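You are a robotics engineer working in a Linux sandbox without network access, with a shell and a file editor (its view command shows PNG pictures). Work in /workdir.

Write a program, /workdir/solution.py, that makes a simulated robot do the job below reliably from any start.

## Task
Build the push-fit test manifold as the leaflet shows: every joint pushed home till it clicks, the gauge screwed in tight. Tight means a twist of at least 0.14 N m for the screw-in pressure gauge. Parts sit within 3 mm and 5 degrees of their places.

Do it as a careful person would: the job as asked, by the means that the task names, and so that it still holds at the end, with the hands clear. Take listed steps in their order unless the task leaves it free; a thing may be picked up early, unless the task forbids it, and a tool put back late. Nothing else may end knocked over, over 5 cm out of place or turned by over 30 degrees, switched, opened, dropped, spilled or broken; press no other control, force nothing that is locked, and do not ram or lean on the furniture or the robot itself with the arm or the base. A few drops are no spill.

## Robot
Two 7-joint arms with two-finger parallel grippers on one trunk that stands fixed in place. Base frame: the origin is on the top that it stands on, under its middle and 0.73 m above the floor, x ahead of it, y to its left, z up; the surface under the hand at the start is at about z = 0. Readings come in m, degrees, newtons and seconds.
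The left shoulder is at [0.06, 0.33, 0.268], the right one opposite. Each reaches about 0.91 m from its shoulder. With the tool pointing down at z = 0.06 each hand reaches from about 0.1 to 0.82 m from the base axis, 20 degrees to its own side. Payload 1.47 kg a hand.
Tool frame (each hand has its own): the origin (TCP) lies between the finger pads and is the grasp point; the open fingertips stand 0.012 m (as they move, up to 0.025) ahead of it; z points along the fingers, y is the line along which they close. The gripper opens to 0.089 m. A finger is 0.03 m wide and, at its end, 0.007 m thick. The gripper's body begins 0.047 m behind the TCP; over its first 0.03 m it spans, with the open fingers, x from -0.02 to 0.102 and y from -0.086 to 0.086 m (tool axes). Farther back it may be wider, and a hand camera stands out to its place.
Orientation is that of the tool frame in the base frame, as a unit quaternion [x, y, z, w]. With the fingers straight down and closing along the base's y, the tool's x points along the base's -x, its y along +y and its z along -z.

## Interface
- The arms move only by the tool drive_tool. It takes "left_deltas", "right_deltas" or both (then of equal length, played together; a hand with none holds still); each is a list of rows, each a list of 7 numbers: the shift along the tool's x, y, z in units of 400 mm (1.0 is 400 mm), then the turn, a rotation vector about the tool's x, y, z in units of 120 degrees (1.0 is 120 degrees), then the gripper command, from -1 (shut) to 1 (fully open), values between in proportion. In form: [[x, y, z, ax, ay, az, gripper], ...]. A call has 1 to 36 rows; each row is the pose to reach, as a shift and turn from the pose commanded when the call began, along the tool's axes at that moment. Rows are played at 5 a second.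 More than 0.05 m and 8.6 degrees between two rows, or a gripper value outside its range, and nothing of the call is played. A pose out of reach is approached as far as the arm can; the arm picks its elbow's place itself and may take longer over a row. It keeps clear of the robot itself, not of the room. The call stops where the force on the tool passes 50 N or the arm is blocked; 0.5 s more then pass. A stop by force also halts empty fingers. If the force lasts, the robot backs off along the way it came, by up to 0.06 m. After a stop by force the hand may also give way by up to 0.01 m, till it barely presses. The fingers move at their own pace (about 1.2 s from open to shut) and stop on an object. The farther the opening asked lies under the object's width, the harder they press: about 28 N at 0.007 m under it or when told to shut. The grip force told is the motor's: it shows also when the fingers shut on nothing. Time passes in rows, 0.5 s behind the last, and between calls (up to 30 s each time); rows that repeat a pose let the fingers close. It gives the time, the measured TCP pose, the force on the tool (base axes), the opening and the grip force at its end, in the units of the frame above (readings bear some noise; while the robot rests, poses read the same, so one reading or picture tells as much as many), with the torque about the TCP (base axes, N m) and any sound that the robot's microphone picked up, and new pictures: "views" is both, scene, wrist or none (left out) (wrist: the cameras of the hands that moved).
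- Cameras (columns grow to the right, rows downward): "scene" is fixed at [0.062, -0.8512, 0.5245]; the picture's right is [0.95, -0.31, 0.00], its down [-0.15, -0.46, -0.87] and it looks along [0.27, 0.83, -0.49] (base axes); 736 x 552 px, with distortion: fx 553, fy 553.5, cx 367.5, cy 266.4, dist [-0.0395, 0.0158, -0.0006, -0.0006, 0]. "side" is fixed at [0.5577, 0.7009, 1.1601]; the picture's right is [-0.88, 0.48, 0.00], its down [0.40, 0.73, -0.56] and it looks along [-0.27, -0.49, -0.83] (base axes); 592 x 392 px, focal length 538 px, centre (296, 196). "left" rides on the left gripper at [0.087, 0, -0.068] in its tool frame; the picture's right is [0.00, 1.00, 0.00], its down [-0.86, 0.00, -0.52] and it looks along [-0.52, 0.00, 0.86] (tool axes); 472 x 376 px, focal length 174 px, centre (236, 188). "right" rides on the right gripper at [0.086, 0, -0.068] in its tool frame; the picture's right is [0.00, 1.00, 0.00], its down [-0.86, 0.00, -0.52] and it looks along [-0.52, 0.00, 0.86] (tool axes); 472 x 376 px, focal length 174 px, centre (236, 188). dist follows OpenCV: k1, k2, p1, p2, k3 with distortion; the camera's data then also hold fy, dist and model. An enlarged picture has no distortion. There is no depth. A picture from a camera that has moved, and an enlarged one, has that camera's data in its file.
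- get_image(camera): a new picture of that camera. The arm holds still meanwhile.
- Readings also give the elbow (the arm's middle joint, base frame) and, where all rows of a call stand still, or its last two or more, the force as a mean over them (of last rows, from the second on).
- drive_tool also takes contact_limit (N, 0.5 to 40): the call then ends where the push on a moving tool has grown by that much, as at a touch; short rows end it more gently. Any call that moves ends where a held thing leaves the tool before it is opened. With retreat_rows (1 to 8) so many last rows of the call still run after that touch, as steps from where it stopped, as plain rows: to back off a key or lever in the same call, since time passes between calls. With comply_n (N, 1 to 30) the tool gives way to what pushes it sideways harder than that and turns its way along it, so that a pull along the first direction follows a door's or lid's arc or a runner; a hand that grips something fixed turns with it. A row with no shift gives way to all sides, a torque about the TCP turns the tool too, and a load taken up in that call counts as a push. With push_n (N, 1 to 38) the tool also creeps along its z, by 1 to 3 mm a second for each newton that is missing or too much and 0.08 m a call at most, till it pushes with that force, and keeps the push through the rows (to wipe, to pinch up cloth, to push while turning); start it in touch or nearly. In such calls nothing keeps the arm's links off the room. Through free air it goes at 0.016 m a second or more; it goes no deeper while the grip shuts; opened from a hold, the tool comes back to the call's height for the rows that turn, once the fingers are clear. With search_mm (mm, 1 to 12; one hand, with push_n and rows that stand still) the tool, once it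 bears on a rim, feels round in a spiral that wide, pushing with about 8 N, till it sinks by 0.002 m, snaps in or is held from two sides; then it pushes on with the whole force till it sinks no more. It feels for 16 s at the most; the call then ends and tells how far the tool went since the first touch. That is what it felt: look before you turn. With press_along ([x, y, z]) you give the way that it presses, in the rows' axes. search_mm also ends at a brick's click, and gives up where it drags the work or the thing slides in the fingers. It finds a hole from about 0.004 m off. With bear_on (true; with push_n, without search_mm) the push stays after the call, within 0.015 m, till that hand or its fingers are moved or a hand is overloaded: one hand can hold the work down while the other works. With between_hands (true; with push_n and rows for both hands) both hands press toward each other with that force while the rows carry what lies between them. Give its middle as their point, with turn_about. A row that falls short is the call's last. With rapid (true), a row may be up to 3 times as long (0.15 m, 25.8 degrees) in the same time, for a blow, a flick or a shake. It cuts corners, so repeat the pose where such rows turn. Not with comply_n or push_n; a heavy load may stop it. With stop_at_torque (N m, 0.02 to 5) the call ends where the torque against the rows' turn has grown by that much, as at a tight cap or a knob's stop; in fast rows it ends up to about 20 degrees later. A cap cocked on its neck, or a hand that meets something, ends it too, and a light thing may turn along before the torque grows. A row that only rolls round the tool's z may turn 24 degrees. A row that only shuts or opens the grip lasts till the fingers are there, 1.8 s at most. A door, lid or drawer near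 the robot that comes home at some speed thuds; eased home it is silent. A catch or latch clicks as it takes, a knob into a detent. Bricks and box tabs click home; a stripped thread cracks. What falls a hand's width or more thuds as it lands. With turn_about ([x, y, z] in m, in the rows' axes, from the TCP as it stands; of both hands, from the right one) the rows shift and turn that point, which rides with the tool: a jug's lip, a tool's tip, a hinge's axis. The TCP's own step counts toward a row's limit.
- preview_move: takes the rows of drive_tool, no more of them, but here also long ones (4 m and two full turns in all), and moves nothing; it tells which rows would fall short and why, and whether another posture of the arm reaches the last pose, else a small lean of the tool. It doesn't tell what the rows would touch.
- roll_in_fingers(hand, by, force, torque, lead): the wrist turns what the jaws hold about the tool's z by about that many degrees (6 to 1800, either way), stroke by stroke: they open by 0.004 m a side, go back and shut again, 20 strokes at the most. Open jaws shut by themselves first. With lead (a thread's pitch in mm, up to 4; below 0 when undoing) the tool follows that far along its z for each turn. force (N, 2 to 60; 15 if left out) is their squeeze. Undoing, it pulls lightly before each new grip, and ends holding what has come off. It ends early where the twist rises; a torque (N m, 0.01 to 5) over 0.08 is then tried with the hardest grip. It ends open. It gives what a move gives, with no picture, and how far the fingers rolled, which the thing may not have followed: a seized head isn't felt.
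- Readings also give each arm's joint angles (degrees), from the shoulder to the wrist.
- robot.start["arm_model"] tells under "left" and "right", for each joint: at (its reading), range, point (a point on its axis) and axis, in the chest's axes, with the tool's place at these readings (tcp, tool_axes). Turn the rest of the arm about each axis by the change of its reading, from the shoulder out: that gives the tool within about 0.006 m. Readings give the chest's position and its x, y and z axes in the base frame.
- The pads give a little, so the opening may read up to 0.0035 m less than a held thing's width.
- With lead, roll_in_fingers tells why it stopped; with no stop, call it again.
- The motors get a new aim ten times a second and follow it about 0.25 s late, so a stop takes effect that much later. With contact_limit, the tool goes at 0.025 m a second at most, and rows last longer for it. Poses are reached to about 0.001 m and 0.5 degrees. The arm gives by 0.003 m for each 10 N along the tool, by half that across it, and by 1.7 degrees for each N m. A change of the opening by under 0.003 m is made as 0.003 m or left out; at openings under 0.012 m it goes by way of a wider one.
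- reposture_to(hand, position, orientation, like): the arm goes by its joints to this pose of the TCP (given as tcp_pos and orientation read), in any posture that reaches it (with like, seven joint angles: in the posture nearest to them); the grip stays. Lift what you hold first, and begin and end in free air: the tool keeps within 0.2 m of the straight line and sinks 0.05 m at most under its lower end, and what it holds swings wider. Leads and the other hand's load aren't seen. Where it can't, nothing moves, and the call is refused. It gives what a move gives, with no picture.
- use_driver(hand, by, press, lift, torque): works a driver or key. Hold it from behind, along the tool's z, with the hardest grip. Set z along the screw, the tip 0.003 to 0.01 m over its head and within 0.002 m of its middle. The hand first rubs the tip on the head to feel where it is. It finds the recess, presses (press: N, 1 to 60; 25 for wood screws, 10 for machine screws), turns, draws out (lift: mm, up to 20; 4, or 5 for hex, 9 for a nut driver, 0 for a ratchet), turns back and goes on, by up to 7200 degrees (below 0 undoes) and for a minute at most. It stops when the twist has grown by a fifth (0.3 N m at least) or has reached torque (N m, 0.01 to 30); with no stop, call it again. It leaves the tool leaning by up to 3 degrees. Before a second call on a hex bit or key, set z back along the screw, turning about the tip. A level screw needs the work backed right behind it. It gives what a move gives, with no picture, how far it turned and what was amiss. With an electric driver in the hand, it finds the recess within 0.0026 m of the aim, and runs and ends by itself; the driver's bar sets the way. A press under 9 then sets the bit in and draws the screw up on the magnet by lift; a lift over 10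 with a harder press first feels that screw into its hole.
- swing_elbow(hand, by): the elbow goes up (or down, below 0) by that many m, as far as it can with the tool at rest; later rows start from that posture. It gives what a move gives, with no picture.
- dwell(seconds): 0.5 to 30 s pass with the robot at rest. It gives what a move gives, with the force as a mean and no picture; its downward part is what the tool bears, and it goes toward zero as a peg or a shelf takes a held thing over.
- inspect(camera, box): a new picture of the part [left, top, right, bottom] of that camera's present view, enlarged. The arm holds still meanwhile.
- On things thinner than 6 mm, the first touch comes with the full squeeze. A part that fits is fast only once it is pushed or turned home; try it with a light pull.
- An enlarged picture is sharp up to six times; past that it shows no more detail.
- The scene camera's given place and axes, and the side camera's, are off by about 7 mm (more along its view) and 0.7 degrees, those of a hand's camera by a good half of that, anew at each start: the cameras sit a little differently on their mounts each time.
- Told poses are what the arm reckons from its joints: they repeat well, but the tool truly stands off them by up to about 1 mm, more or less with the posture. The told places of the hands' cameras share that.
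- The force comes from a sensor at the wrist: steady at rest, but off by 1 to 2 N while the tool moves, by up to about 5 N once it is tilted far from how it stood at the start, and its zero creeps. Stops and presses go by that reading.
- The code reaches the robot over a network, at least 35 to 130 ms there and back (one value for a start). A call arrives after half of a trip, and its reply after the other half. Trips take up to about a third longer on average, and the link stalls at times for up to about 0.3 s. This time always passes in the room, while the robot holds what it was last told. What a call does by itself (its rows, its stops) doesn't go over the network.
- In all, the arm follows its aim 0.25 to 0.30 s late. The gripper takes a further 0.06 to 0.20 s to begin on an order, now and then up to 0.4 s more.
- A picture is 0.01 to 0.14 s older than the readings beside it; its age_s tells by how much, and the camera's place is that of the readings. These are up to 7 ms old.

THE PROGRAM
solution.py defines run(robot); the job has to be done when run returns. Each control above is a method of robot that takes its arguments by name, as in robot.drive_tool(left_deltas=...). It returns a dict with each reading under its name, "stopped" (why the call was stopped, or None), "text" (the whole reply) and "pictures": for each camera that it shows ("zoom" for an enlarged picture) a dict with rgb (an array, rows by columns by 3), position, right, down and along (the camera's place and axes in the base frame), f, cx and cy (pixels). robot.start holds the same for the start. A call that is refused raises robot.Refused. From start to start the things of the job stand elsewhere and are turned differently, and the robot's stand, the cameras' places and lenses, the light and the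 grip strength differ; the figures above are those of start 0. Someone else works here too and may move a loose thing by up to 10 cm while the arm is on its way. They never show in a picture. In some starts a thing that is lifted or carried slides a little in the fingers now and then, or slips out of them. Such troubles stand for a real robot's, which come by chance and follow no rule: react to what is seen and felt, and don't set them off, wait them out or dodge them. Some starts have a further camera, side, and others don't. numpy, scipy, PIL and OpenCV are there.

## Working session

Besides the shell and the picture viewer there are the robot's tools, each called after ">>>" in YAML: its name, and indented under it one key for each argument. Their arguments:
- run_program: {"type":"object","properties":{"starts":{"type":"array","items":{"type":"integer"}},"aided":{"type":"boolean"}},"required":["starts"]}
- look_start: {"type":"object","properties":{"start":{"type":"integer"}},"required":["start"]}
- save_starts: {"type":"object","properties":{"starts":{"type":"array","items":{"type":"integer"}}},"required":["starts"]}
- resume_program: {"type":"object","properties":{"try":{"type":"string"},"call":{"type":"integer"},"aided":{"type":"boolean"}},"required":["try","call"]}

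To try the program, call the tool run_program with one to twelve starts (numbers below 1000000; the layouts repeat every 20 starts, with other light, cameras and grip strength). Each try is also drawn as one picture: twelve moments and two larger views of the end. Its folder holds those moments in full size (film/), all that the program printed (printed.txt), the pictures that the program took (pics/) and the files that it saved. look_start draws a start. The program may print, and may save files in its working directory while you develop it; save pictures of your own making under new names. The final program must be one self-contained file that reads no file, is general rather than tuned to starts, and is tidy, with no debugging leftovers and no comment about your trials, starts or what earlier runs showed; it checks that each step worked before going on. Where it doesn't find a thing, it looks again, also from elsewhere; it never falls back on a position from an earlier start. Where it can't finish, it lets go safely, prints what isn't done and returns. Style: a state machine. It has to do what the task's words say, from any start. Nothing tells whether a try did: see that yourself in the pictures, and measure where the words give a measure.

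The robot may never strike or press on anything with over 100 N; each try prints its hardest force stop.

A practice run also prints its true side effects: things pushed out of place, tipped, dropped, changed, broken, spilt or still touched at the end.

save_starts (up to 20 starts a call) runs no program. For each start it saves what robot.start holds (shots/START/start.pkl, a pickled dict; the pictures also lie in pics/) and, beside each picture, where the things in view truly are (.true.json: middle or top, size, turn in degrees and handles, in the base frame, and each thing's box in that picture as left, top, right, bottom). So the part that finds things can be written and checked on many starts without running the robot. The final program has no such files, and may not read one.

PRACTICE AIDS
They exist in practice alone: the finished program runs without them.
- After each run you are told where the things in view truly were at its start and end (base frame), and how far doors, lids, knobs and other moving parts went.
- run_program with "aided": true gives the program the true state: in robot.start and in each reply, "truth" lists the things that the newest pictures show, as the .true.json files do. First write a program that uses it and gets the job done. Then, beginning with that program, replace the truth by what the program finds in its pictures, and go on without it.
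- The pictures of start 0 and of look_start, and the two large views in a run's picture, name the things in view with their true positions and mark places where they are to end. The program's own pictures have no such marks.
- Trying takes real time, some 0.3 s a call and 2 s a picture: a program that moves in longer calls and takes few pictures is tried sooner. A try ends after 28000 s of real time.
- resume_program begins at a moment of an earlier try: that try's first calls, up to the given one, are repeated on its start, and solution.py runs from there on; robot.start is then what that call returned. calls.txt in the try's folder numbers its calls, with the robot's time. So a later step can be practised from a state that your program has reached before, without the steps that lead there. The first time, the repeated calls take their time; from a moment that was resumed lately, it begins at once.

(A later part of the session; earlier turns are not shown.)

```bash
cd /workdir; ls runs | tail -20; ls runs/040_start248 2>/dev/null | head -30; grep -n "passed its limit\|^!!" runs/040*248*/log.txt
```

```text
038_start234
038_start235
038_start237
038_start238
039_start240
039_start241
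039_start242
039_start243
039_start244
039_start245
039_start250
039_start253
040_start246
040_start247
040_start248
040_start249
040_start251
040_start252
040_start254
040_start256
calls.txt
film
film.png
fit001a.jpg
fit002a.jpg
fit002b.jpg
fit003a.jpg
fit004a.jpg
fit005a.jpg
fit005b.jpg
fit006a.jpg
fit006b.jpg
fit007a.jpg
fit007b.jpg
fit008a.jpg
fit008b.jpg
fit009a.jpg
fit010a.jpg
fit010b.jpg
fit011a.jpg
fit012a.jpg
fit013a.jpg
fit013b.jpg
fit014a.jpg
fit014b.jpg
fit015a.jpg
fit015b.jpg
fit016a.jpg
fit016b.jpg
fit017a.jpg
489:286 repos l 0  t 521.5 [209.2  19.7 197.3] F [ -9.8 -10.6  -2.5] T [ 0.42 -0.22 -0.27] w 0.0367 28.3 [ 63 -31  -4 154  11  47 -38] stopped (left hand): the force on the tool passed its limit at 50 N (the readings are from after the stop); the commanded pose is now the measured one ['heard: pop, pop', 'stops so far: 1, the hardest at 50 N', 'stopped (left hand): the force on the tool passed its limit at 50 N (the readings are from after the stop); the commanded pose is now the measured one']
490:!! setback the left arm was stopped on its way: stopped (left hand): the force on the tool passed its limit at 50 N (the readings are from after the stop); the commanded pose is now the measured one
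```

```bash
cd /workdir; wc -l src/*.py; cat src/80_job.py
```

```text
   109 src/10_geometry.py
   180 src/20_shapes.py
   251 src/30_arm.py
   371 src/40_vision.py
   316 src/50_bench.py
   289 src/60_hand.py
   434 src/70_planner.py
   563 src/80_job.py
  2513 total


# ---------------------------------------------------------------------------
# The job
# ---------------------------------------------------------------------------

THREAD_PITCH = 1.4      # mm
TIGHT = 0.2             # N m; the task asks for 0.14 at least
MOST_PROUD = 3.5 * MM   # a tight gauge that stands higher than this has jammed on its thread
HARDEST_PUSH = 37       # N
SIDEWAYS_GIVE = 0.15 * MM   # how far the arm gives for each newton across the tool
MOST_SETBACKS = 12      # for one step


class Job:
    """A state machine: each state is a method that gives the next state, or None at the end.

    survey > calibrate > [search >] next_step
    next_step > [search >] approach > grip > set_down > next_step, for a part that would get shut in
    next_step > [search >] approach > grip [> set_down > approach > grip] > carry > align > seat
              > push or screw > release > check [> press, twist or take_out > ...] > next_step
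    next_step > finish, when all is mounted and the lever has been checked once more
    A setback in any state leads to recover, and too many in one step lead to give_up.
    """

    def __init__(self, robot):
        self.link, self.bench = Link(robot), Bench()
        self.hands = right, left = Hand(self.link, 'right'), Hand(self.link, 'left')
        right.other, left.other = left, right
        self.planner = Planner(self.bench, self.hands)
        self.overviews, self.setbacks, self.presses = [], 0, 0
        self.unweighed = set(STEPS)                 # parts that may yet have to be moved ahead of their turn
        self.sought = set()                         # parts that the last search did not find
        self.rechecks = ['shut-off valve']          # what later steps may have disturbed
        self.part = self.joint = None               # the step in hand
        self.early = False                          # the part is only being moved, ahead of its turn
        self.hand = self.watcher = None             # who does it, and who looks on from the side
        self.view = None                            # the newest picture of the part where it lies
        self.staging = False                        # the part has to be set down and taken anew
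        self.seen = None                            # the joint as the working hand finds it
        self.seated = self.fast = False             # the part stands in its joint; it has clicked or is tight

    def run(self):
        state = self.survey
        while state is not None:
            try:
                state = state()
            except Setback as setback:
                print(f'{state.__name__}: {setback}')
                self.setbacks += 1
                state = self.recover
            if self.setbacks > MOST_SETBACKS:
                self.setbacks, state = 0, self.give_up

    # ----- getting about -----

    def travel(self, move):
        """Takes the hand along a clear way to the pose above the move's goal."""
        hand = move.hand
        hand.entered = None
        if hand.load is None:
            hand.set_opening(min(move.opening, hand.opening))
        for direct in (True, False, False):
            solids = self.bench.solids(hand.load) + hand.other.solids()
            way = hand.arm.route(hand.posture, move.posture, solids, hand.spheres(), self.planner.random, direct)
            if way is None:
                break
            with suppress(NoWay):
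                for posture in way[:-1]:
                    hand.reposture(posture, hand.arm.tcp(posture))
                hand.reposture(move.posture, move.above)
                hand.opening = move.opening if hand.load is None else hand.opening
                hand.entered = move
                return hand.move(move.above)
        raise NoWay(f'no clear way for the {hand.side} arm')

    def take_first(self, moves):
        """Travels the first of the moves that has a clear way, after the other hand has made room."""
        for move in itertools.islice((move for move in moves if not move.is_like(self.planner.barred)), 4):
            with suppress(NoWay):
                self.make_room(move.hand)
                self.travel(move)
                return move
            self.planner.barred.append(move)
        raise NoWay('no way to get a hand there')

    def rest(self, hand):
        if hand.load is None and hand.rest is not None and np.abs(hand.posture - hand.rest).max() > 0.15:
            pose = hand.arm.tcp(hand.rest)
            self.travel(Move(hand, pose, pose, hand.rest, 0, hand.opening))

    def make_room(self, hand):
        """Sends the other hand to its rest; where this one bars its way, this one goes first."""
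        try:
            self.rest(hand.other)
        except NoWay:
            self.rest(hand)
            self.rest(hand.other)

    def aim_at(self, hands, target, distance, azimuths, slants):
        """Brings the camera of one of the hands near the target. Gives that hand."""
        return self.take_first(cheapest_first(
            move for hand in hands for move in self.planner.viewpoints(hand, target, distance, azimuths, slants))).hand

    # ----- states: finding things -----

    def survey(self):
        """Looks over the bench from above with both hands and finds the table and what stands fixed on it."""
        for hand in sorted(self.hands, key=lambda hand: abs(hand.pose[1, 3])):
            self.travel(self.planner.perch(hand, 0.29 + 0.01 * (self.setbacks % 4), (0.29, 0.33, 0.25)))
        self.overviews = [hand.overview() for hand in self.hands]
        self.bench.find_table(self.overviews)
        for name in self.bench.fixtures:
            if not self.bench.find_fixture(name, self.overviews):
                raise Setback(f'the {name} was not found')
        self.bench.surveyed = True
        for hand in self.hands:
            hand.rest = self.planner.perch(hand, 0.22, (0.52, 0.48, 0.44, 0.40)).posture
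        return self.calibrate

    def calibrate(self):
        """Learns how each hand's camera sits on its mount, and where the manifold is, from views of it."""
        manifold, pairs = self.bench.fixtures['manifold'], []
        marks = [(x, y, z) for y in TEES.values() for x, z in ((0, TEE_TOP), (-31, 20))]
        tees = carry(manifold.pose, np.multiply(marks, MM))
        for hand, overview in zip(self.hands, self.overviews):
            outward, views = np.sign(hand.arm.shoulder[1]), [overview]
            for azimuth in (190, 280, 10):
                azimuths = outward * (azimuth + np.array([0, -15, 15, -30, 30]))
                views.append(self.aim_at([hand], tees.mean(0), 0.27, azimuths, (19, 2, 39)).look(tees, 0.02))
            pairs += [(view, manifold) for view in views]
        for widths in ((6, 3, 1.5), (1, 0.6)):
            fit(pairs, [Unknown(hand.lens, 'correction', 4, 0.5) for hand in self.hands]
                + [Unknown(manifold, 'pose', (6, 6, 0), (0, 0, 1), manifold.pose)], [], widths)
        for name in ('board', 'rack', 'leaflet'):
            body = self.bench.fixtures[name]
            fit([(view, body) for view in self.overviews], [Unknown(body, 'pose', (8, 8, 0), (0, 0, 2), body.pose)],
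                self.bench.known(), (5, 2.5, 1.2))
        for part in self.bench.missing():
            self.bench.find_part(part, self.overviews)
        self.overviews = []
        return self.search

    def next_step(self):
        bench, self.setbacks, self.presses = self.bench, 0, 0
        self.planner.start_afresh()
        to_do = [name for name in STEPS if name not in bench.mounted]
        if not to_do + self.rechecks:
            return self.finish
        self.part = self.part_to_move(to_do[1:])
        self.early = self.part is not None
        if not self.early:
            self.part = bench.parts[to_do[0] if to_do else self.rechecks.pop()]
        self.joint = bench.joint(self.part)
        self.seated = self.fast = self.part.name in bench.mounted
        return self.check if self.seated else self.search

    def part_to_move(self, later):
        """A part of the later steps that would get shut in where it lies and can be taken now, or None."""
        for name in [name for name in later if name in self.unweighed]:
            part = self.bench.parts[name]
            if part.pose is None or not self.planner.gets_shut_in(part):
                self.unweighed.remove(name)
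            elif self.planner.best_pick(part, to_mount=False):
                self.unweighed.remove(name)
                return part
        return None

    def search(self):
        """Looks for missing parts from close by: where they were, at the rack, then all over the table."""
        bench = self.bench
        places = [(place, (19, 2, 39)) for name, place in bench.last_seen.items() if bench.parts[name].pose is None]
        if any(map(is_pipe, bench.missing())):
            places.append((bench.fixtures['rack'].point(0.05), (44, 30)))
        grid = [np.array([x, y, 0])
                for x in (0.08, 0.26, 0.44, 0.6, -0.08) for y in (-0.16, 0.16, -0.36, 0.36, 0, -0.55, 0.55)]
        grid.sort(key=lambda place: np.linalg.norm(place - places[0][0]) if places else 0)
        places += [(place, (19, 2, 39)) for place in grid if bench.on_table(place)]
        for turned, (place, slants) in itertools.product((0, 150), places):
            if self.part not in bench.missing() and (turned or self.sought.issuperset(bench.missing())):
                break
            with suppress(NoWay):
                self.search_at(place, turned + np.arange(180, 540, 30), slants)
        self.sought = set(bench.missing())
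        if self.part in self.sought:
            self.setbacks += 5
            raise Setback(f'the {self.part.name} was not found')
        return self.next_step if self.part is None else self.approach

    def search_at(self, place, azimuths, slants):
        """Looks round the place, and at whatever may be a missing part there also from another side."""
        hand, leads = self.aim_at(self.hands, place, 0.3, azimuths, slants), []
        view = hand.look(place, 0.14)
        for part in self.bench.missing():
            for score, pose, _ in ranked(self.bench.sightings(part, view, True))[:2]:
                if score > FAINT:
                    middle = carry(pose, part.length / 2 * UP)
                    leads.append((score, part, middle, hand.look(middle, part.length / 2 + 0.035)))
        for _, part, middle, first in ranked(leads):
            if part.pose is None:
                azimuths = bearing(first.pose[:3, 3] - middle) + np.array([120, -120, 150, -150, 90, -90, 180, 60, -60])
                hand = self.aim_at(self.hands, middle, 0.23, azimuths, (38, 28, 50))
                self.bench.identify(part, [first, hand.look(middle, part.length / 2 + 0.045)], middle)

    # ----- states: taking a part -----

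    def approach(self):
        """Brings a hand over the part and makes sure, from close by, how the part lies."""
        part = self.part
        for attempt in range(8):
            move = self.planner.best_pick(part, to_mount=not self.early)
            if move is None:
                self.planner.start_afresh()
                self.setbacks += 2
                self.bench.lose(part)
                raise NoWay(f'no way to take the {part.name}')
            with suppress(NoWay):
                self.hand, self.staging, planned = self.take_first([move]).hand, move.staging, part.pose
                self.examine()
                distance, degrees = move.follow(part, planned)
                if distance < max(2, attempt + 1) * MM and degrees < 4 + attempt:
                    return self.grip
                self.hand.entered = None
        raise Setback(f'the {part.name} could not be approached')

    def leniency(self):
        """A part that keeps being found again where it was is hard to make out; less is then asked of its looks."""
        return 0.05 * max(0, self.setbacks - 2)

    def examine(self):
        part = self.part
        self.view = self.hand.look(part.middle(), part.length / 2 + 0.03)
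        if not self.bench.confirm(part, self.view, self.leniency()):
            raise Setback(f'the {part.name} is no longer where it was')

    def grip(self):
        """Goes down to the part, with a last look on the way, grips it and lifts it."""
        hand, part = self.hand, self.part
        move, planned = hand.entered, part.pose
        hand.go(way_out(move.goal, RISE), stride=0.02, rest=1)
        view = hand.look(part.middle(), part.length / 2 + 0.01)
        rating = self.bench.settle(part, view, self.view) + self.bench.resemblance(part, view)
        sideways = np.cross((part.pose - planned)[:3, 3], unit(part.middle() - view.pose[:3, 3]))
        if rating < -0.15 - 3 * self.leniency() or np.linalg.norm(sideways) > 0.005:
            part.pose = planned
            raise Setback(f'the {part.name} has moved')
        move.follow(part, planned)
        self.close_in()
        if not hand.back_out():
            raise Setback('the lift was stopped')
        self.check_load()
        return self.set_down if self.staging else self.carry

    def close_in(self):
        hand, move = self.hand, self.hand.entered
        hand.go(lifted(move.goal, 0.028))
        if not hand.move(move.goal, stride=0.003, contact_limit=6):
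            if np.linalg.norm((hand.pose - move.goal)[:3, 3]) > 0.003:
                self.planner.barred.append(move)
                raise Setback(f'the fingers met something on their way down to the {self.part.name}')
            hand.go(lifted(hand.pose, 0.001))
        hand.take(self.part, move.grasp)

    def check_load(self):
        """Makes sure that the part is still between the fingers, and finds how it sits there.
        Says whether it sits as before."""
        self.hand.confirm_hold()
        view = self.hand.look([self.part.point(0), self.part.point(self.part.length)], 0.015)
        return self.hand.find_load([view], []) < 0.0025

    def bring(self, plan):
        """Carries the part by one of the planned moves, and plans anew if it has slid on the way."""
        for _ in range(3):
            move = self.take_first(plan())
            if self.check_load():
                break
        return move

    def set_down(self):
        """Sets the part down where it can be taken the right way."""
        self.put_on_table(lambda: self.planner.useful_stagings(self.hand))
        self.setbacks += 1
        self.examine()
        return self.next_step if self.early else self.approach

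    def put_on_table(self, plan):
        hand = self.hand
        move = self.bring(plan)
        hand.go(way_out(move.goal, RISE), stride=0.02, rest=1)
        if hand.move(lifted(move.goal, 0.006), stride=0.004, contact_limit=6):
            hand.move(lifted(move.goal, -0.005), stride=0.001, contact_limit=3)
        hand.confirm_hold()
        hand.let_go(move.opening)
        hand.back_out()

    # ----- states: mounting it -----

    def carry(self):
        """Brings the part over its joint, and the free hand's camera to the side of it."""
        hand, part = self.hand, self.part
        self.bring(lambda: self.planner.mountings(hand, part, inverse(hand.in_tool), hand.span))
        self.watcher = None
        with suppress(NoWay):
            self.watcher = self.take_first(self.planner.side_views(hand, self.joint)).hand
        return self.align

    def sight_joint(self):
        """Finds how the part sits in the fingers and where its joint is, from both in the same pictures."""
        hand, part, mouth = self.hand, self.part, self.joint.mouth
        hand.confirm_hold()
        points = [part.point(0), part.point(min(part.length, 0.05)), mouth, mouth - 0.015 * UP]
        views = [each.look(points, part.radius + 0.008) for each in (hand, self.watcher) if each is not None]
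        host = replace(self.joint.host)
        others = self.bench.known(self.joint.host) + [host]
        unknowns = [Unknown(host, 'pose', (1, 1, 0.7), 0, shift(*mouth))]
        unknowns += [Unknown(view, 'told', slack, 0.12, view.told) for view, slack in zip(views, (0.3, 1.5))]
        fit([(view, host) for view in views], unknowns, others, (2.5, 1.2, 0.6, 0.3))
        hand.find_load(views, others)
        heading = bearing(part.pose[:3, 0])
        if has_lever(part) and abs(wrapped(heading - self.joint.heading)) < 7:
            heading = self.joint.heading
        self.seen = replace(self.joint, mouth=carry(host.pose @ inverse(self.joint.host.pose), mouth), heading=heading)

    def held_at(self, height, aside=(0, 0)):
        """The tool's pose that puts the held part's end so high above the joint's mouth."""
        return shift(*aside) @ self.seen.place(height, self.seen.heading) @ inverse(self.hand.in_tool)

    def offset(self):
        """From the joint's mouth to the held part's end."""
        return self.part.pose[:3, 3] - self.seen.mouth

    def align(self):
        """Lines the part up over its joint."""
        for height in (0.008, 0.004, 0.004, 0.004):
            self.sight_joint()
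            if self.offset()[2] < 0.01 and np.linalg.norm(self.offset()[:2]) < 0.001 and lean(self.part.pose) < 1.2:
                break
            self.hand.go(self.held_at(height), stride=0.01, rest=1)
        return self.seat

    def seat(self):
        """Lowers the part gently; where it lands on the rim, tries again a little aside."""
        hand, inside = self.hand, 0.0025 if is_gauge(self.part) else 0.006
        self.link.clicks = 0
        for aside in [(0, 0)] + [(turn('z', angle) @ spot(1.5, 0))[:2, 3] for angle in range(0, 360, 60)]:
            hand.go(self.held_at(0.003, aside), stride=0.01, rest=1)
            hand.tare()
            hand.move(self.held_at(-inside - 0.0035, aside), stride=0.001, contact_limit=9)
            hand.confirm_hold()
            if self.offset()[2] < -inside:
                return self.screw if is_gauge(self.part) else self.push
        raise Setback(f'the {self.part.name} does not go in')

    def bear_down(self, lowest):
        """Pushes straight down, harder step by step, till the joint clicks or the tool is down at the lowest height."""
        hand = self.hand
        for _ in range(16):
            if self.link.clicks or hand.force[2] > HARDEST_PUSH or hand.pose[2, 3] < lowest:
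                break
            hand.move(shift(*SIDEWAYS_GIVE * hand.force[:2], -0.002) @ hand.aim)
        self.fast = self.link.clicks > 0
        hand.move(hand.pose, stride=0.005)

    def push(self):
        """Pushes the part home as far as the grip allows: it may slide between the pads first."""
        hand, home = self.hand, self.held_at(-self.joint.depth)[2, 3]
        hand.move(lifted(hand.aim, home - hand.aim[2, 3]), stride=0.002, contact_limit=15)
        self.bear_down(home - 0.0035)
        if not self.fast and not all(map(self.is_held_sideways, (-1, 1))):
            raise Setback(f'the {self.part.name} has missed its joint')
        return self.release

    def is_held_sideways(self, side):
        hand, middle = self.hand, self.hand.aim
        free = hand.move(middle @ shift(y=0.008 * side), stride=0.001, contact_limit=3.5)
        hand.move(middle)
        return not free

    def screw(self):
        """Rolls the gauge in between the fingers till the twist has risen to the torque asked for."""
        hand = self.hand
        with suppress(NoWay):
            self.rest(hand.other)
        self.leave_in_joint()
        for _ in range(5):
            stopped = hand.roll(by=1800, lead=THREAD_PITCH, torque=TIGHT, force=25)
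            if stopped:
                self.fast = 'torque asked' in stopped
                break
        return self.release

    def leave_in_joint(self):
        part, self.seated = self.part, True
        part.pose = self.joint.place(-self.joint.depth, bearing(part.pose[:3, 0]))
        part.sunk = self.joint.depth * (is_pipe(part) or is_gauge(part))
        self.hand.let_go()

    def release(self):
        hand = self.hand
        move, hand.entered = hand.entered, None
        self.leave_in_joint()
        hand.set_opening(move.opening)
        hand.go(hand.aim @ shift(z=-DRAW_BACK), stride=0.015)
        return self.check

    def check(self):
        """Sees to what the part in its joint still lacks. A click tells that a push fit is home;
        the gauge's height, the lever's heading and a part that has not clicked are looked at."""
        part = self.part
        if not self.fast or is_gauge(part) or has_lever(part):
            proud = self.view_mounted()
            if proud is None and not self.fast:
                self.seated = False
                self.bench.lose(part)
                raise Setback(f'the {part.name} is not in its joint')
            if is_gauge(part) and self.fast and (proud or 0) > MOST_PROUD and part.name not in self.bench.mounted:
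                return self.take_out
        if not self.fast:
            return self.twist if is_gauge(part) else self.press if self.presses < 2 else self.take_out
        if has_lever(part) and abs(self.lever_error()) > min(2 + 0.25 * self.setbacks, 3.5):
            return self.twist
        self.bench.mounted.add(part.name)
        return self.next_step

    def lever_error(self):
        return wrapped(self.joint.heading - bearing(self.part.pose[:3, 0]))

    def view_mounted(self):
        """How far the part stands proud of its place, or None if it is not seen there. Notes its heading."""
        part, joint, host = self.part, self.joint, self.joint.host
        headings, ends = range(0, 360, 10 if has_lever(part) else 360), np.array([joint.mouth, part.point(part.length)])
        sides, slants = np.array([0, -30, 30, -60, 60, -90, 90, -135, 135]), (55, 68, 40)
        if has_lever(part):     # from high up the lever shows whichever way it faces
            sides, slants = bearing(part.pose[:3, 0]) + sides[:5], (32, 20, 40, 10)
        for first in (0, 90, -90):
            view = self.aim_at(self.hands, ends.mean(0), 0.22, first + sides, slants).look(ends, 0.03)
            guesses = [joint.place(height * MM - joint.depth, heading)
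                       for height in (0, 4, 8, 12) for heading in headings]
            found, base = replace(part, front=2), replace(host)
            _, found.pose = best(match(view, found, guesses, self.bench.known(part), 0.002, 0.0007))
            support = fit([(view, found), (view, base)], [Unknown(found, 'pose', (1, 1, 3), (1, 1, 6), found.pose),
                                                          Unknown(view, 'told', 1.0, 0.12, view.told)],
                          self.bench.known(part, host) + [base, found], (2.5, 1.2, 0.6, 0.3))[0]
            if support > 0.4:
                part.pose = joint.place(-joint.depth, bearing(found.pose[:3, 0]))
                return (found.pose - part.pose)[2, 3]
        return None

    def press(self):
        """Presses on the part's top with shut fingers till the joint clicks."""
        move = self.take_first(self.planner.pressings(self.part))
        hand = self.hand = move.hand
        self.link.clicks, self.presses = 0, self.presses + 1
        hand.go(lifted(move.goal, 0.02), stride=0.015, rest=1)
        hand.tare()
        if hand.move(lifted(move.goal, -0.005), stride=0.002, contact_limit=5):
            raise Setback(f'the fingers did not meet the {self.part.name}')
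        self.bear_down(move.goal[2, 3] - 0.004)
        hand.back_out()
        if not self.fast:
            self.planner.barred.append(move)
            raise Setback(f'the {self.part.name} did not click')
        return self.check

    def regrip(self, angle):
        """Takes the part anew where it stands, with room to turn it by the angle or a share of it. Gives that."""
        for share in (1, 0.5, 0.25):
            moves = self.planner.turning_picks(self.part, share * angle)
            if moves:
                break
        self.hand = self.take_first(moves).hand
        self.hand.go(way_out(self.hand.entered.goal, RISE), stride=0.02)
        self.close_in()
        return share * angle

    def take_out(self):
        """Takes out a part that will not go home, to mount it afresh. The yellow pipe then was the wrong way up."""
        self.regrip(0)
        hand, part = self.hand, self.part
        self.setbacks += 1
        if is_gauge(part):
            hand.roll(by=-1800, lead=-THREAD_PITCH, force=40)
            hand.set_opening(0)
        self.fast = not hand.move(lifted(hand.aim, 0.008), stride=0.002, contact_limit=12)
        if self.fast:
            self.bench.mounted.add(part.name)
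            return self.release
        self.seated, self.presses = False, 0
        if part.name == 'yellow pipe':
            hand.in_tool = inverse(hand.pose) @ part.reversed()
        hand.back_out()
        self.check_load()
        return self.set_down

    def twist(self):
        """Swivels the valve till its lever faces the dots, or goes on screwing the gauge in."""
        angle = self.regrip(self.lever_error() * has_lever(self.part))
        hand, part, move = self.hand, self.part, self.hand.entered
        self.setbacks += 1
        if is_gauge(part):
            return self.screw
        axis, start = shift(*part.pose[:3, 3]), hand.aim
        steps = np.linspace(0, angle, 3 + int(abs(angle) / 5))
        arc = [axis @ turn('z', step) @ inverse(axis) @ start for step in steps]
        hand.play(arc[1:] + arc[-1:])
        move.goal, move.above = hand.aim, way_out(hand.aim, LIFT)
        self.leave_in_joint()
        hand.set_opening(move.opening)
        hand.back_out()
        return self.check

    # ----- states: when things go wrong, and the end -----

    def get_clear(self):
        """Notes a part that has fallen, and takes the hands out of whatever they are in."""
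        for hand in self.hands:
            fallen = hand.load is not None and not hand.holds()
            at_joint = fallen and np.linalg.norm(self.part.point(0) - self.joint.mouth) < 0.025
            if at_joint or hand.load is not None and self.seated:
                self.leave_in_joint()
            elif fallen:
                self.bench.lose(hand.load)
                hand.let_go(hand.span)
            if hand.entered is not None:
                if hand.load is None:
                    hand.set_opening(hand.entered.opening)
                hand.back_out()

    def recover(self):
        """Goes on from where the step has got to. A grip that keeps failing is given up for a new one."""
        if self.hand is not None and self.hand.entered is not None:
            self.planner.note_failure(self.hand.entered)
        self.get_clear()
        if self.part is None:
            return self.search if self.hands[0].lens.correction[:3, 3].any() else self.survey
        if self.seated:
            return self.check
        if self.hand is not None and self.hand.load is not None:
            self.check_load()
            change = self.setbacks % 3 == 2 and not self.early
            return self.set_down if self.staging != change else self.carry
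        return self.search

    def give_up(self):
        """Lets go safely. A part that could not be moved early is left for its turn, and the job goes on."""
        with suppress(Setback):
            self.get_clear()
        if self.hand is not None and self.hand.load is not None:
            self.planner.start_afresh()
            with suppress(Setback):
                self.put_on_table(lambda: self.planner.stagings(self.hand, fall=np.inf))
        return self.next_step if self.early and all(hand.load is None for hand in self.hands) else self.finish

    def finish(self):
        for hand in self.hands + self.hands[:1]:
            with suppress(Setback):
                self.rest(hand)
        undone = [name for name in STEPS if name not in self.bench.mounted]
        print('Not done: ' + ', '.join(undone) if undone else 'The manifold is built.')


def run(robot):
    Job(robot).run()
```

```bash
cd /workdir; sed -n 470,530p runs/040_start248/log.txt | cut -c1-230
```

```text
   resemblance 0.56 approach
   fit 63 shut-off valve support 0.77 moved [-0.1  0.2  0.7] [-0.9  0.4 -0.4] at [150.5  18.2  14.2] lean 91.0
   resemblance 0.56 approach
   fit 64 shut-off valve support 0.67 moved [ 0.1 -0.   0.1] [ 2.2  2.3 -0.1] at [198.4  74.5  13.3] lean 89.0
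   resemblance 0.27 approach
== grip shut-off valve call 276 pitch -90 [-16.   0.  40.] cost 2.70 left
277 drive l 5  t 509.4 [172.5  51.8  63. ] F [0.7 0.2 0.4] T [-0.03  0.1   0.  ] w 0.0564 0.1   
   fit 65 shut-off valve support 0.78 moved [-0.1  0.1  0. ] [-0.1 -0.2 -0.1] at [150.2  18.2  14.7] lean 91.1
   fit 65 shut-off valve support 0.77 moved [-0.1  0.1  0. ] [-0.1 -0.2 -0.1] at [150.2  18.2  14.7] lean 91.1
   resemblance 0.51 grip
279 drive l 1  t 510.4 [172.4  52.1  55.9] F [0.7 0.7 0.2] T [-0.1   0.11  0.  ] w 0.0564 0.1   
280 drive l 10 {'contact_limit': 6} t 513.0 [172.4  51.6  27.5] F [0.9 0.4 0. ] T [-0.06  0.13  0.  ] w 0.0564 0.0   
281 drive l 1  t 514.6 [172.5  51.6  27.6] F [1.1 0.3 0.5] T [-0.04  0.15  0.  ] w 0.0367 27.8   
282 drive l 6  t 516.4 [172.2  51.4  63. ] F [ 0.8  0.3 -0.4] T [-0.05  0.11  0.  ] w 0.0367 27.7   
283 drive l 4  t 517.8 [172.8  52.7 128.1] F [1.2 0.4 0. ] T [-0.06  0.17 -0.01] w 0.0367 27.7   
   in_tool [39.7 -4.2 14.1] [-1.    -0.    -0.008]
   fit 66 shut-off valve support 0.71 moved [-1.   0.7 -0.4] [-13.2 -16.2   0.3] at [150.1  19.5 114.8] lean 90.7
== carry shut-off valve call 284
285 repos l 0  t 519.8 [146.7 -13.7 163. ] F [ 0.8  0.6 -0.5] T [-0.06  0.14 -0.03] w 0.0367 28.0 [ 82 -25  -9 156   6  39 -38]  
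286 repos l 0  t 521.5 [209.2  19.7 197.3] F [ -9.8 -10.6  -2.5] T [ 0.42 -0.22 -0.27] w 0.0367 28.3 [ 63 -31  -4 154  11  47 -38] stopped (left hand): the force on the tool passed its limit at 50 N (the readings are from after th
!! setback the left arm was stopped on its way: stopped (left hand): the force on the tool passed its limit at 50 N (the readings are from after the stop); the commanded pose is now the measured one
== recover shut-off valve call 286
287 drive r 1  t 522.3 [ 219.8 -520.3  430.3] F [-0.3  0.3  0.1] T [-0.04 -0.03  0.02] w 0.0389 0.1   ['stops so far: 1, the hardest at 50 N']
   in_tool [39.3 -4.6 13.7] [-1.    -0.    -0.007]
   fit 67 shut-off valve support 0.68 moved [0.3 0.3 1. ] [-0.2 -0.4 -0.1] at [212.6 -22.1 194.1] lean 104.0
== carry shut-off valve call 288
289 repos l 0  t 524.4 [213.8  40.3 358.8] F [1.  0.7 0. ] T [-0.08  0.17 -0.04] w 0.0367 27.6 [ 61 -38  -4 132   8  76 -35]  ['heard: snap', 'stops so far: 1, the hardest at 50 N']
290 repos l 0  t 526.9 [284.  153.3 309.5] F [0.8 1.6 0.3] T [ 0.   -0.11  0.04] w 0.0367 27.7 [  2   8  -2 124  47 126  32]  ['stops so far: 1, the hardest at 50 N']
291 repos l 0  t 528.0 [279.4 149.6 180.6] F [0.7 1.8 0.5] T [ 0.01 -0.14  0.06] w 0.0367 27.9 [  3  24  -1 126  42 113  19]  ['stops so far: 1, the hardest at 50 N']
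292 drive l 1  t 528.8 [279.3 149.6 181.1] F [0.6 1.8 0.7] T [ 0.03 -0.16  0.07] w 0.0367 27.8   ['stops so far: 1, the hardest at 50 N']
   in_tool [39.8 -5.8 14.2] [-1.    -0.    -0.006]
   fit 68 shut-off valve support 0.59 moved [-1.1  0.6 -0.5] [ 0.1 -0.1  0.4] at [264.4 145.9 141.3] lean 0.4
294 repos r 0  t 532.9 [365.2 -27.  276.3] F [-0.6 -0.2 -1.7] T [ 0.2   0.07 -0.07] w 0.0389 0.0 [ 19  -6   1 127  52  78  60]  ['stops so far: 1, the hardest at 50 N']
295 drive r 1  t 533.7 [365.2 -27.2 276.3] F [-0.8 -0.2 -1.7] T [ 0.19  0.05 -0.09] w 0.0389 0.0   ['stops so far: 1, the hardest at 50 N']
== align shut-off valve call 295
   fit 69 blue pipe support 0.75 moved [-2.4 -1.7  0.9] [0. 0. 0.] at [262.9 143.9  52.9] lean 0.0
   fit 69 blue pipe support 0.82 moved [-2.4 -1.7  0.9] [0. 0. 0.] at [262.9 143.9  52.9] lean 0.0
   in_tool [38.9 -6.1 17.9] [-1.   -0.   -0.02]
   fit 70 shut-off valve support 0.43 moved [-3.2 -1.8  0.9] [-0.4  0.6  2.5] at [261.2 144.1 142.2] lean 1.1
   in_tool [38.9 -6.1 17.9] [-1.   -0.   -0.02]
   fit 70 shut-off valve support 0.71 moved [-3.2 -1.8  0.9] [-0.4  0.6  2.5] at [261.2 144.1 142.2] lean 1.1
298 drive l 2  t 536.0 [279.9 148.6 175.2] F [0.9 1.3 0.3] T [-0.01 -0.11 -0.01] w 0.0367 27.3   ['stops so far: 1, the hardest at 50 N']
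      end-mouth [-0.4 -0.4  8. ] aimed [0. 0. 8.] lean 0.2
   fit 71 blue pipe support 0.78 moved [0.3 0.2 0.6] [0. 0. 0.] at [265.6 145.8  52.6] lean 0.0
   fit 71 blue pipe support 0.82 moved [0.3 0.2 0.6] [0. 0. 0.] at [265.6 145.8  52.6] lean 0.0
   in_tool [39.6 -6.  14.4] [-1.    -0.    -0.022]
   fit 72 shut-off valve support 0.55 moved [ 2.9  2.  -0.6] [-0.1  0.1 -0.2] at [265.4 145.5 135.4] lean 0.1
   in_tool [39.6 -6.  14.4] [-1.    -0.    -0.022]
   fit 72 shut-off valve support 0.74 moved [ 2.9  2.  -0.6] [-0.1  0.1 -0.2] at [265.4 145.5 135.4] lean 0.1
== seat shut-off valve call 300
301 drive l 2  t 538.3 [280.1 148.6 170.7] F [0.9 1.5 0.5] T [ 0.02 -0.13  0.01] w 0.0367 27.5   ['stops so far: 1, the hardest at 50 N']
      end-mouth [-0.  -0.3  3.2] aimed [0. 0. 3.] lean 0.1
302 drive l 13 {'contact_limit': 9} t 541.5 [280.3 148.6 160.1] F [1.1 1.8 6.7] T [-0.03  0.    0.01] w 0.0367 28.0   ['stops so far: 1, the hardest at 50 N']
      end-mouth [ 0.  -0.4 -7.3] aimed [ 0.   0.  -9.5] lean 0.3
== push shut-off valve call 302
303 drive l 6 {'contact_limit': 15} t 543.3 [280.6 148.7 152.1] F [ 0.7  3.  16.6] T [0.04 0.06 0.  ] w 0.0367 28.0   ['stops so far: 1, the hardest at 50 N']
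      end-mouth [  0.2  -0.3 -15.3] aimed [  0.   0. -20.] lean 0.5
304 drive l 1  t 544.1 [280.3 148.7 148.5] F [ 2.1  1.8 10.6] T [ 0.   -0.06  0.01] w 0.0367 28.2   ['heard: snap', 'stops so far: 1, the hardest at 50 N']
      end-mouth [ -0.   -0.4 -18.9] aimed [ -0.    0.2 -22. ] lean 0.4
305 drive l 1  t 544.9 [280.4 148.6 148.1] F [ 0.7  0.9 -2.7] T [-0.04 -0.12 -0.01] w 0.0367 27.4   ['stops so far: 1, the hardest at 50 N']
      end-mouth [  0.1  -0.4 -19.3] aimed [ -0.   -0.4 -18.9] lean 0.3
```

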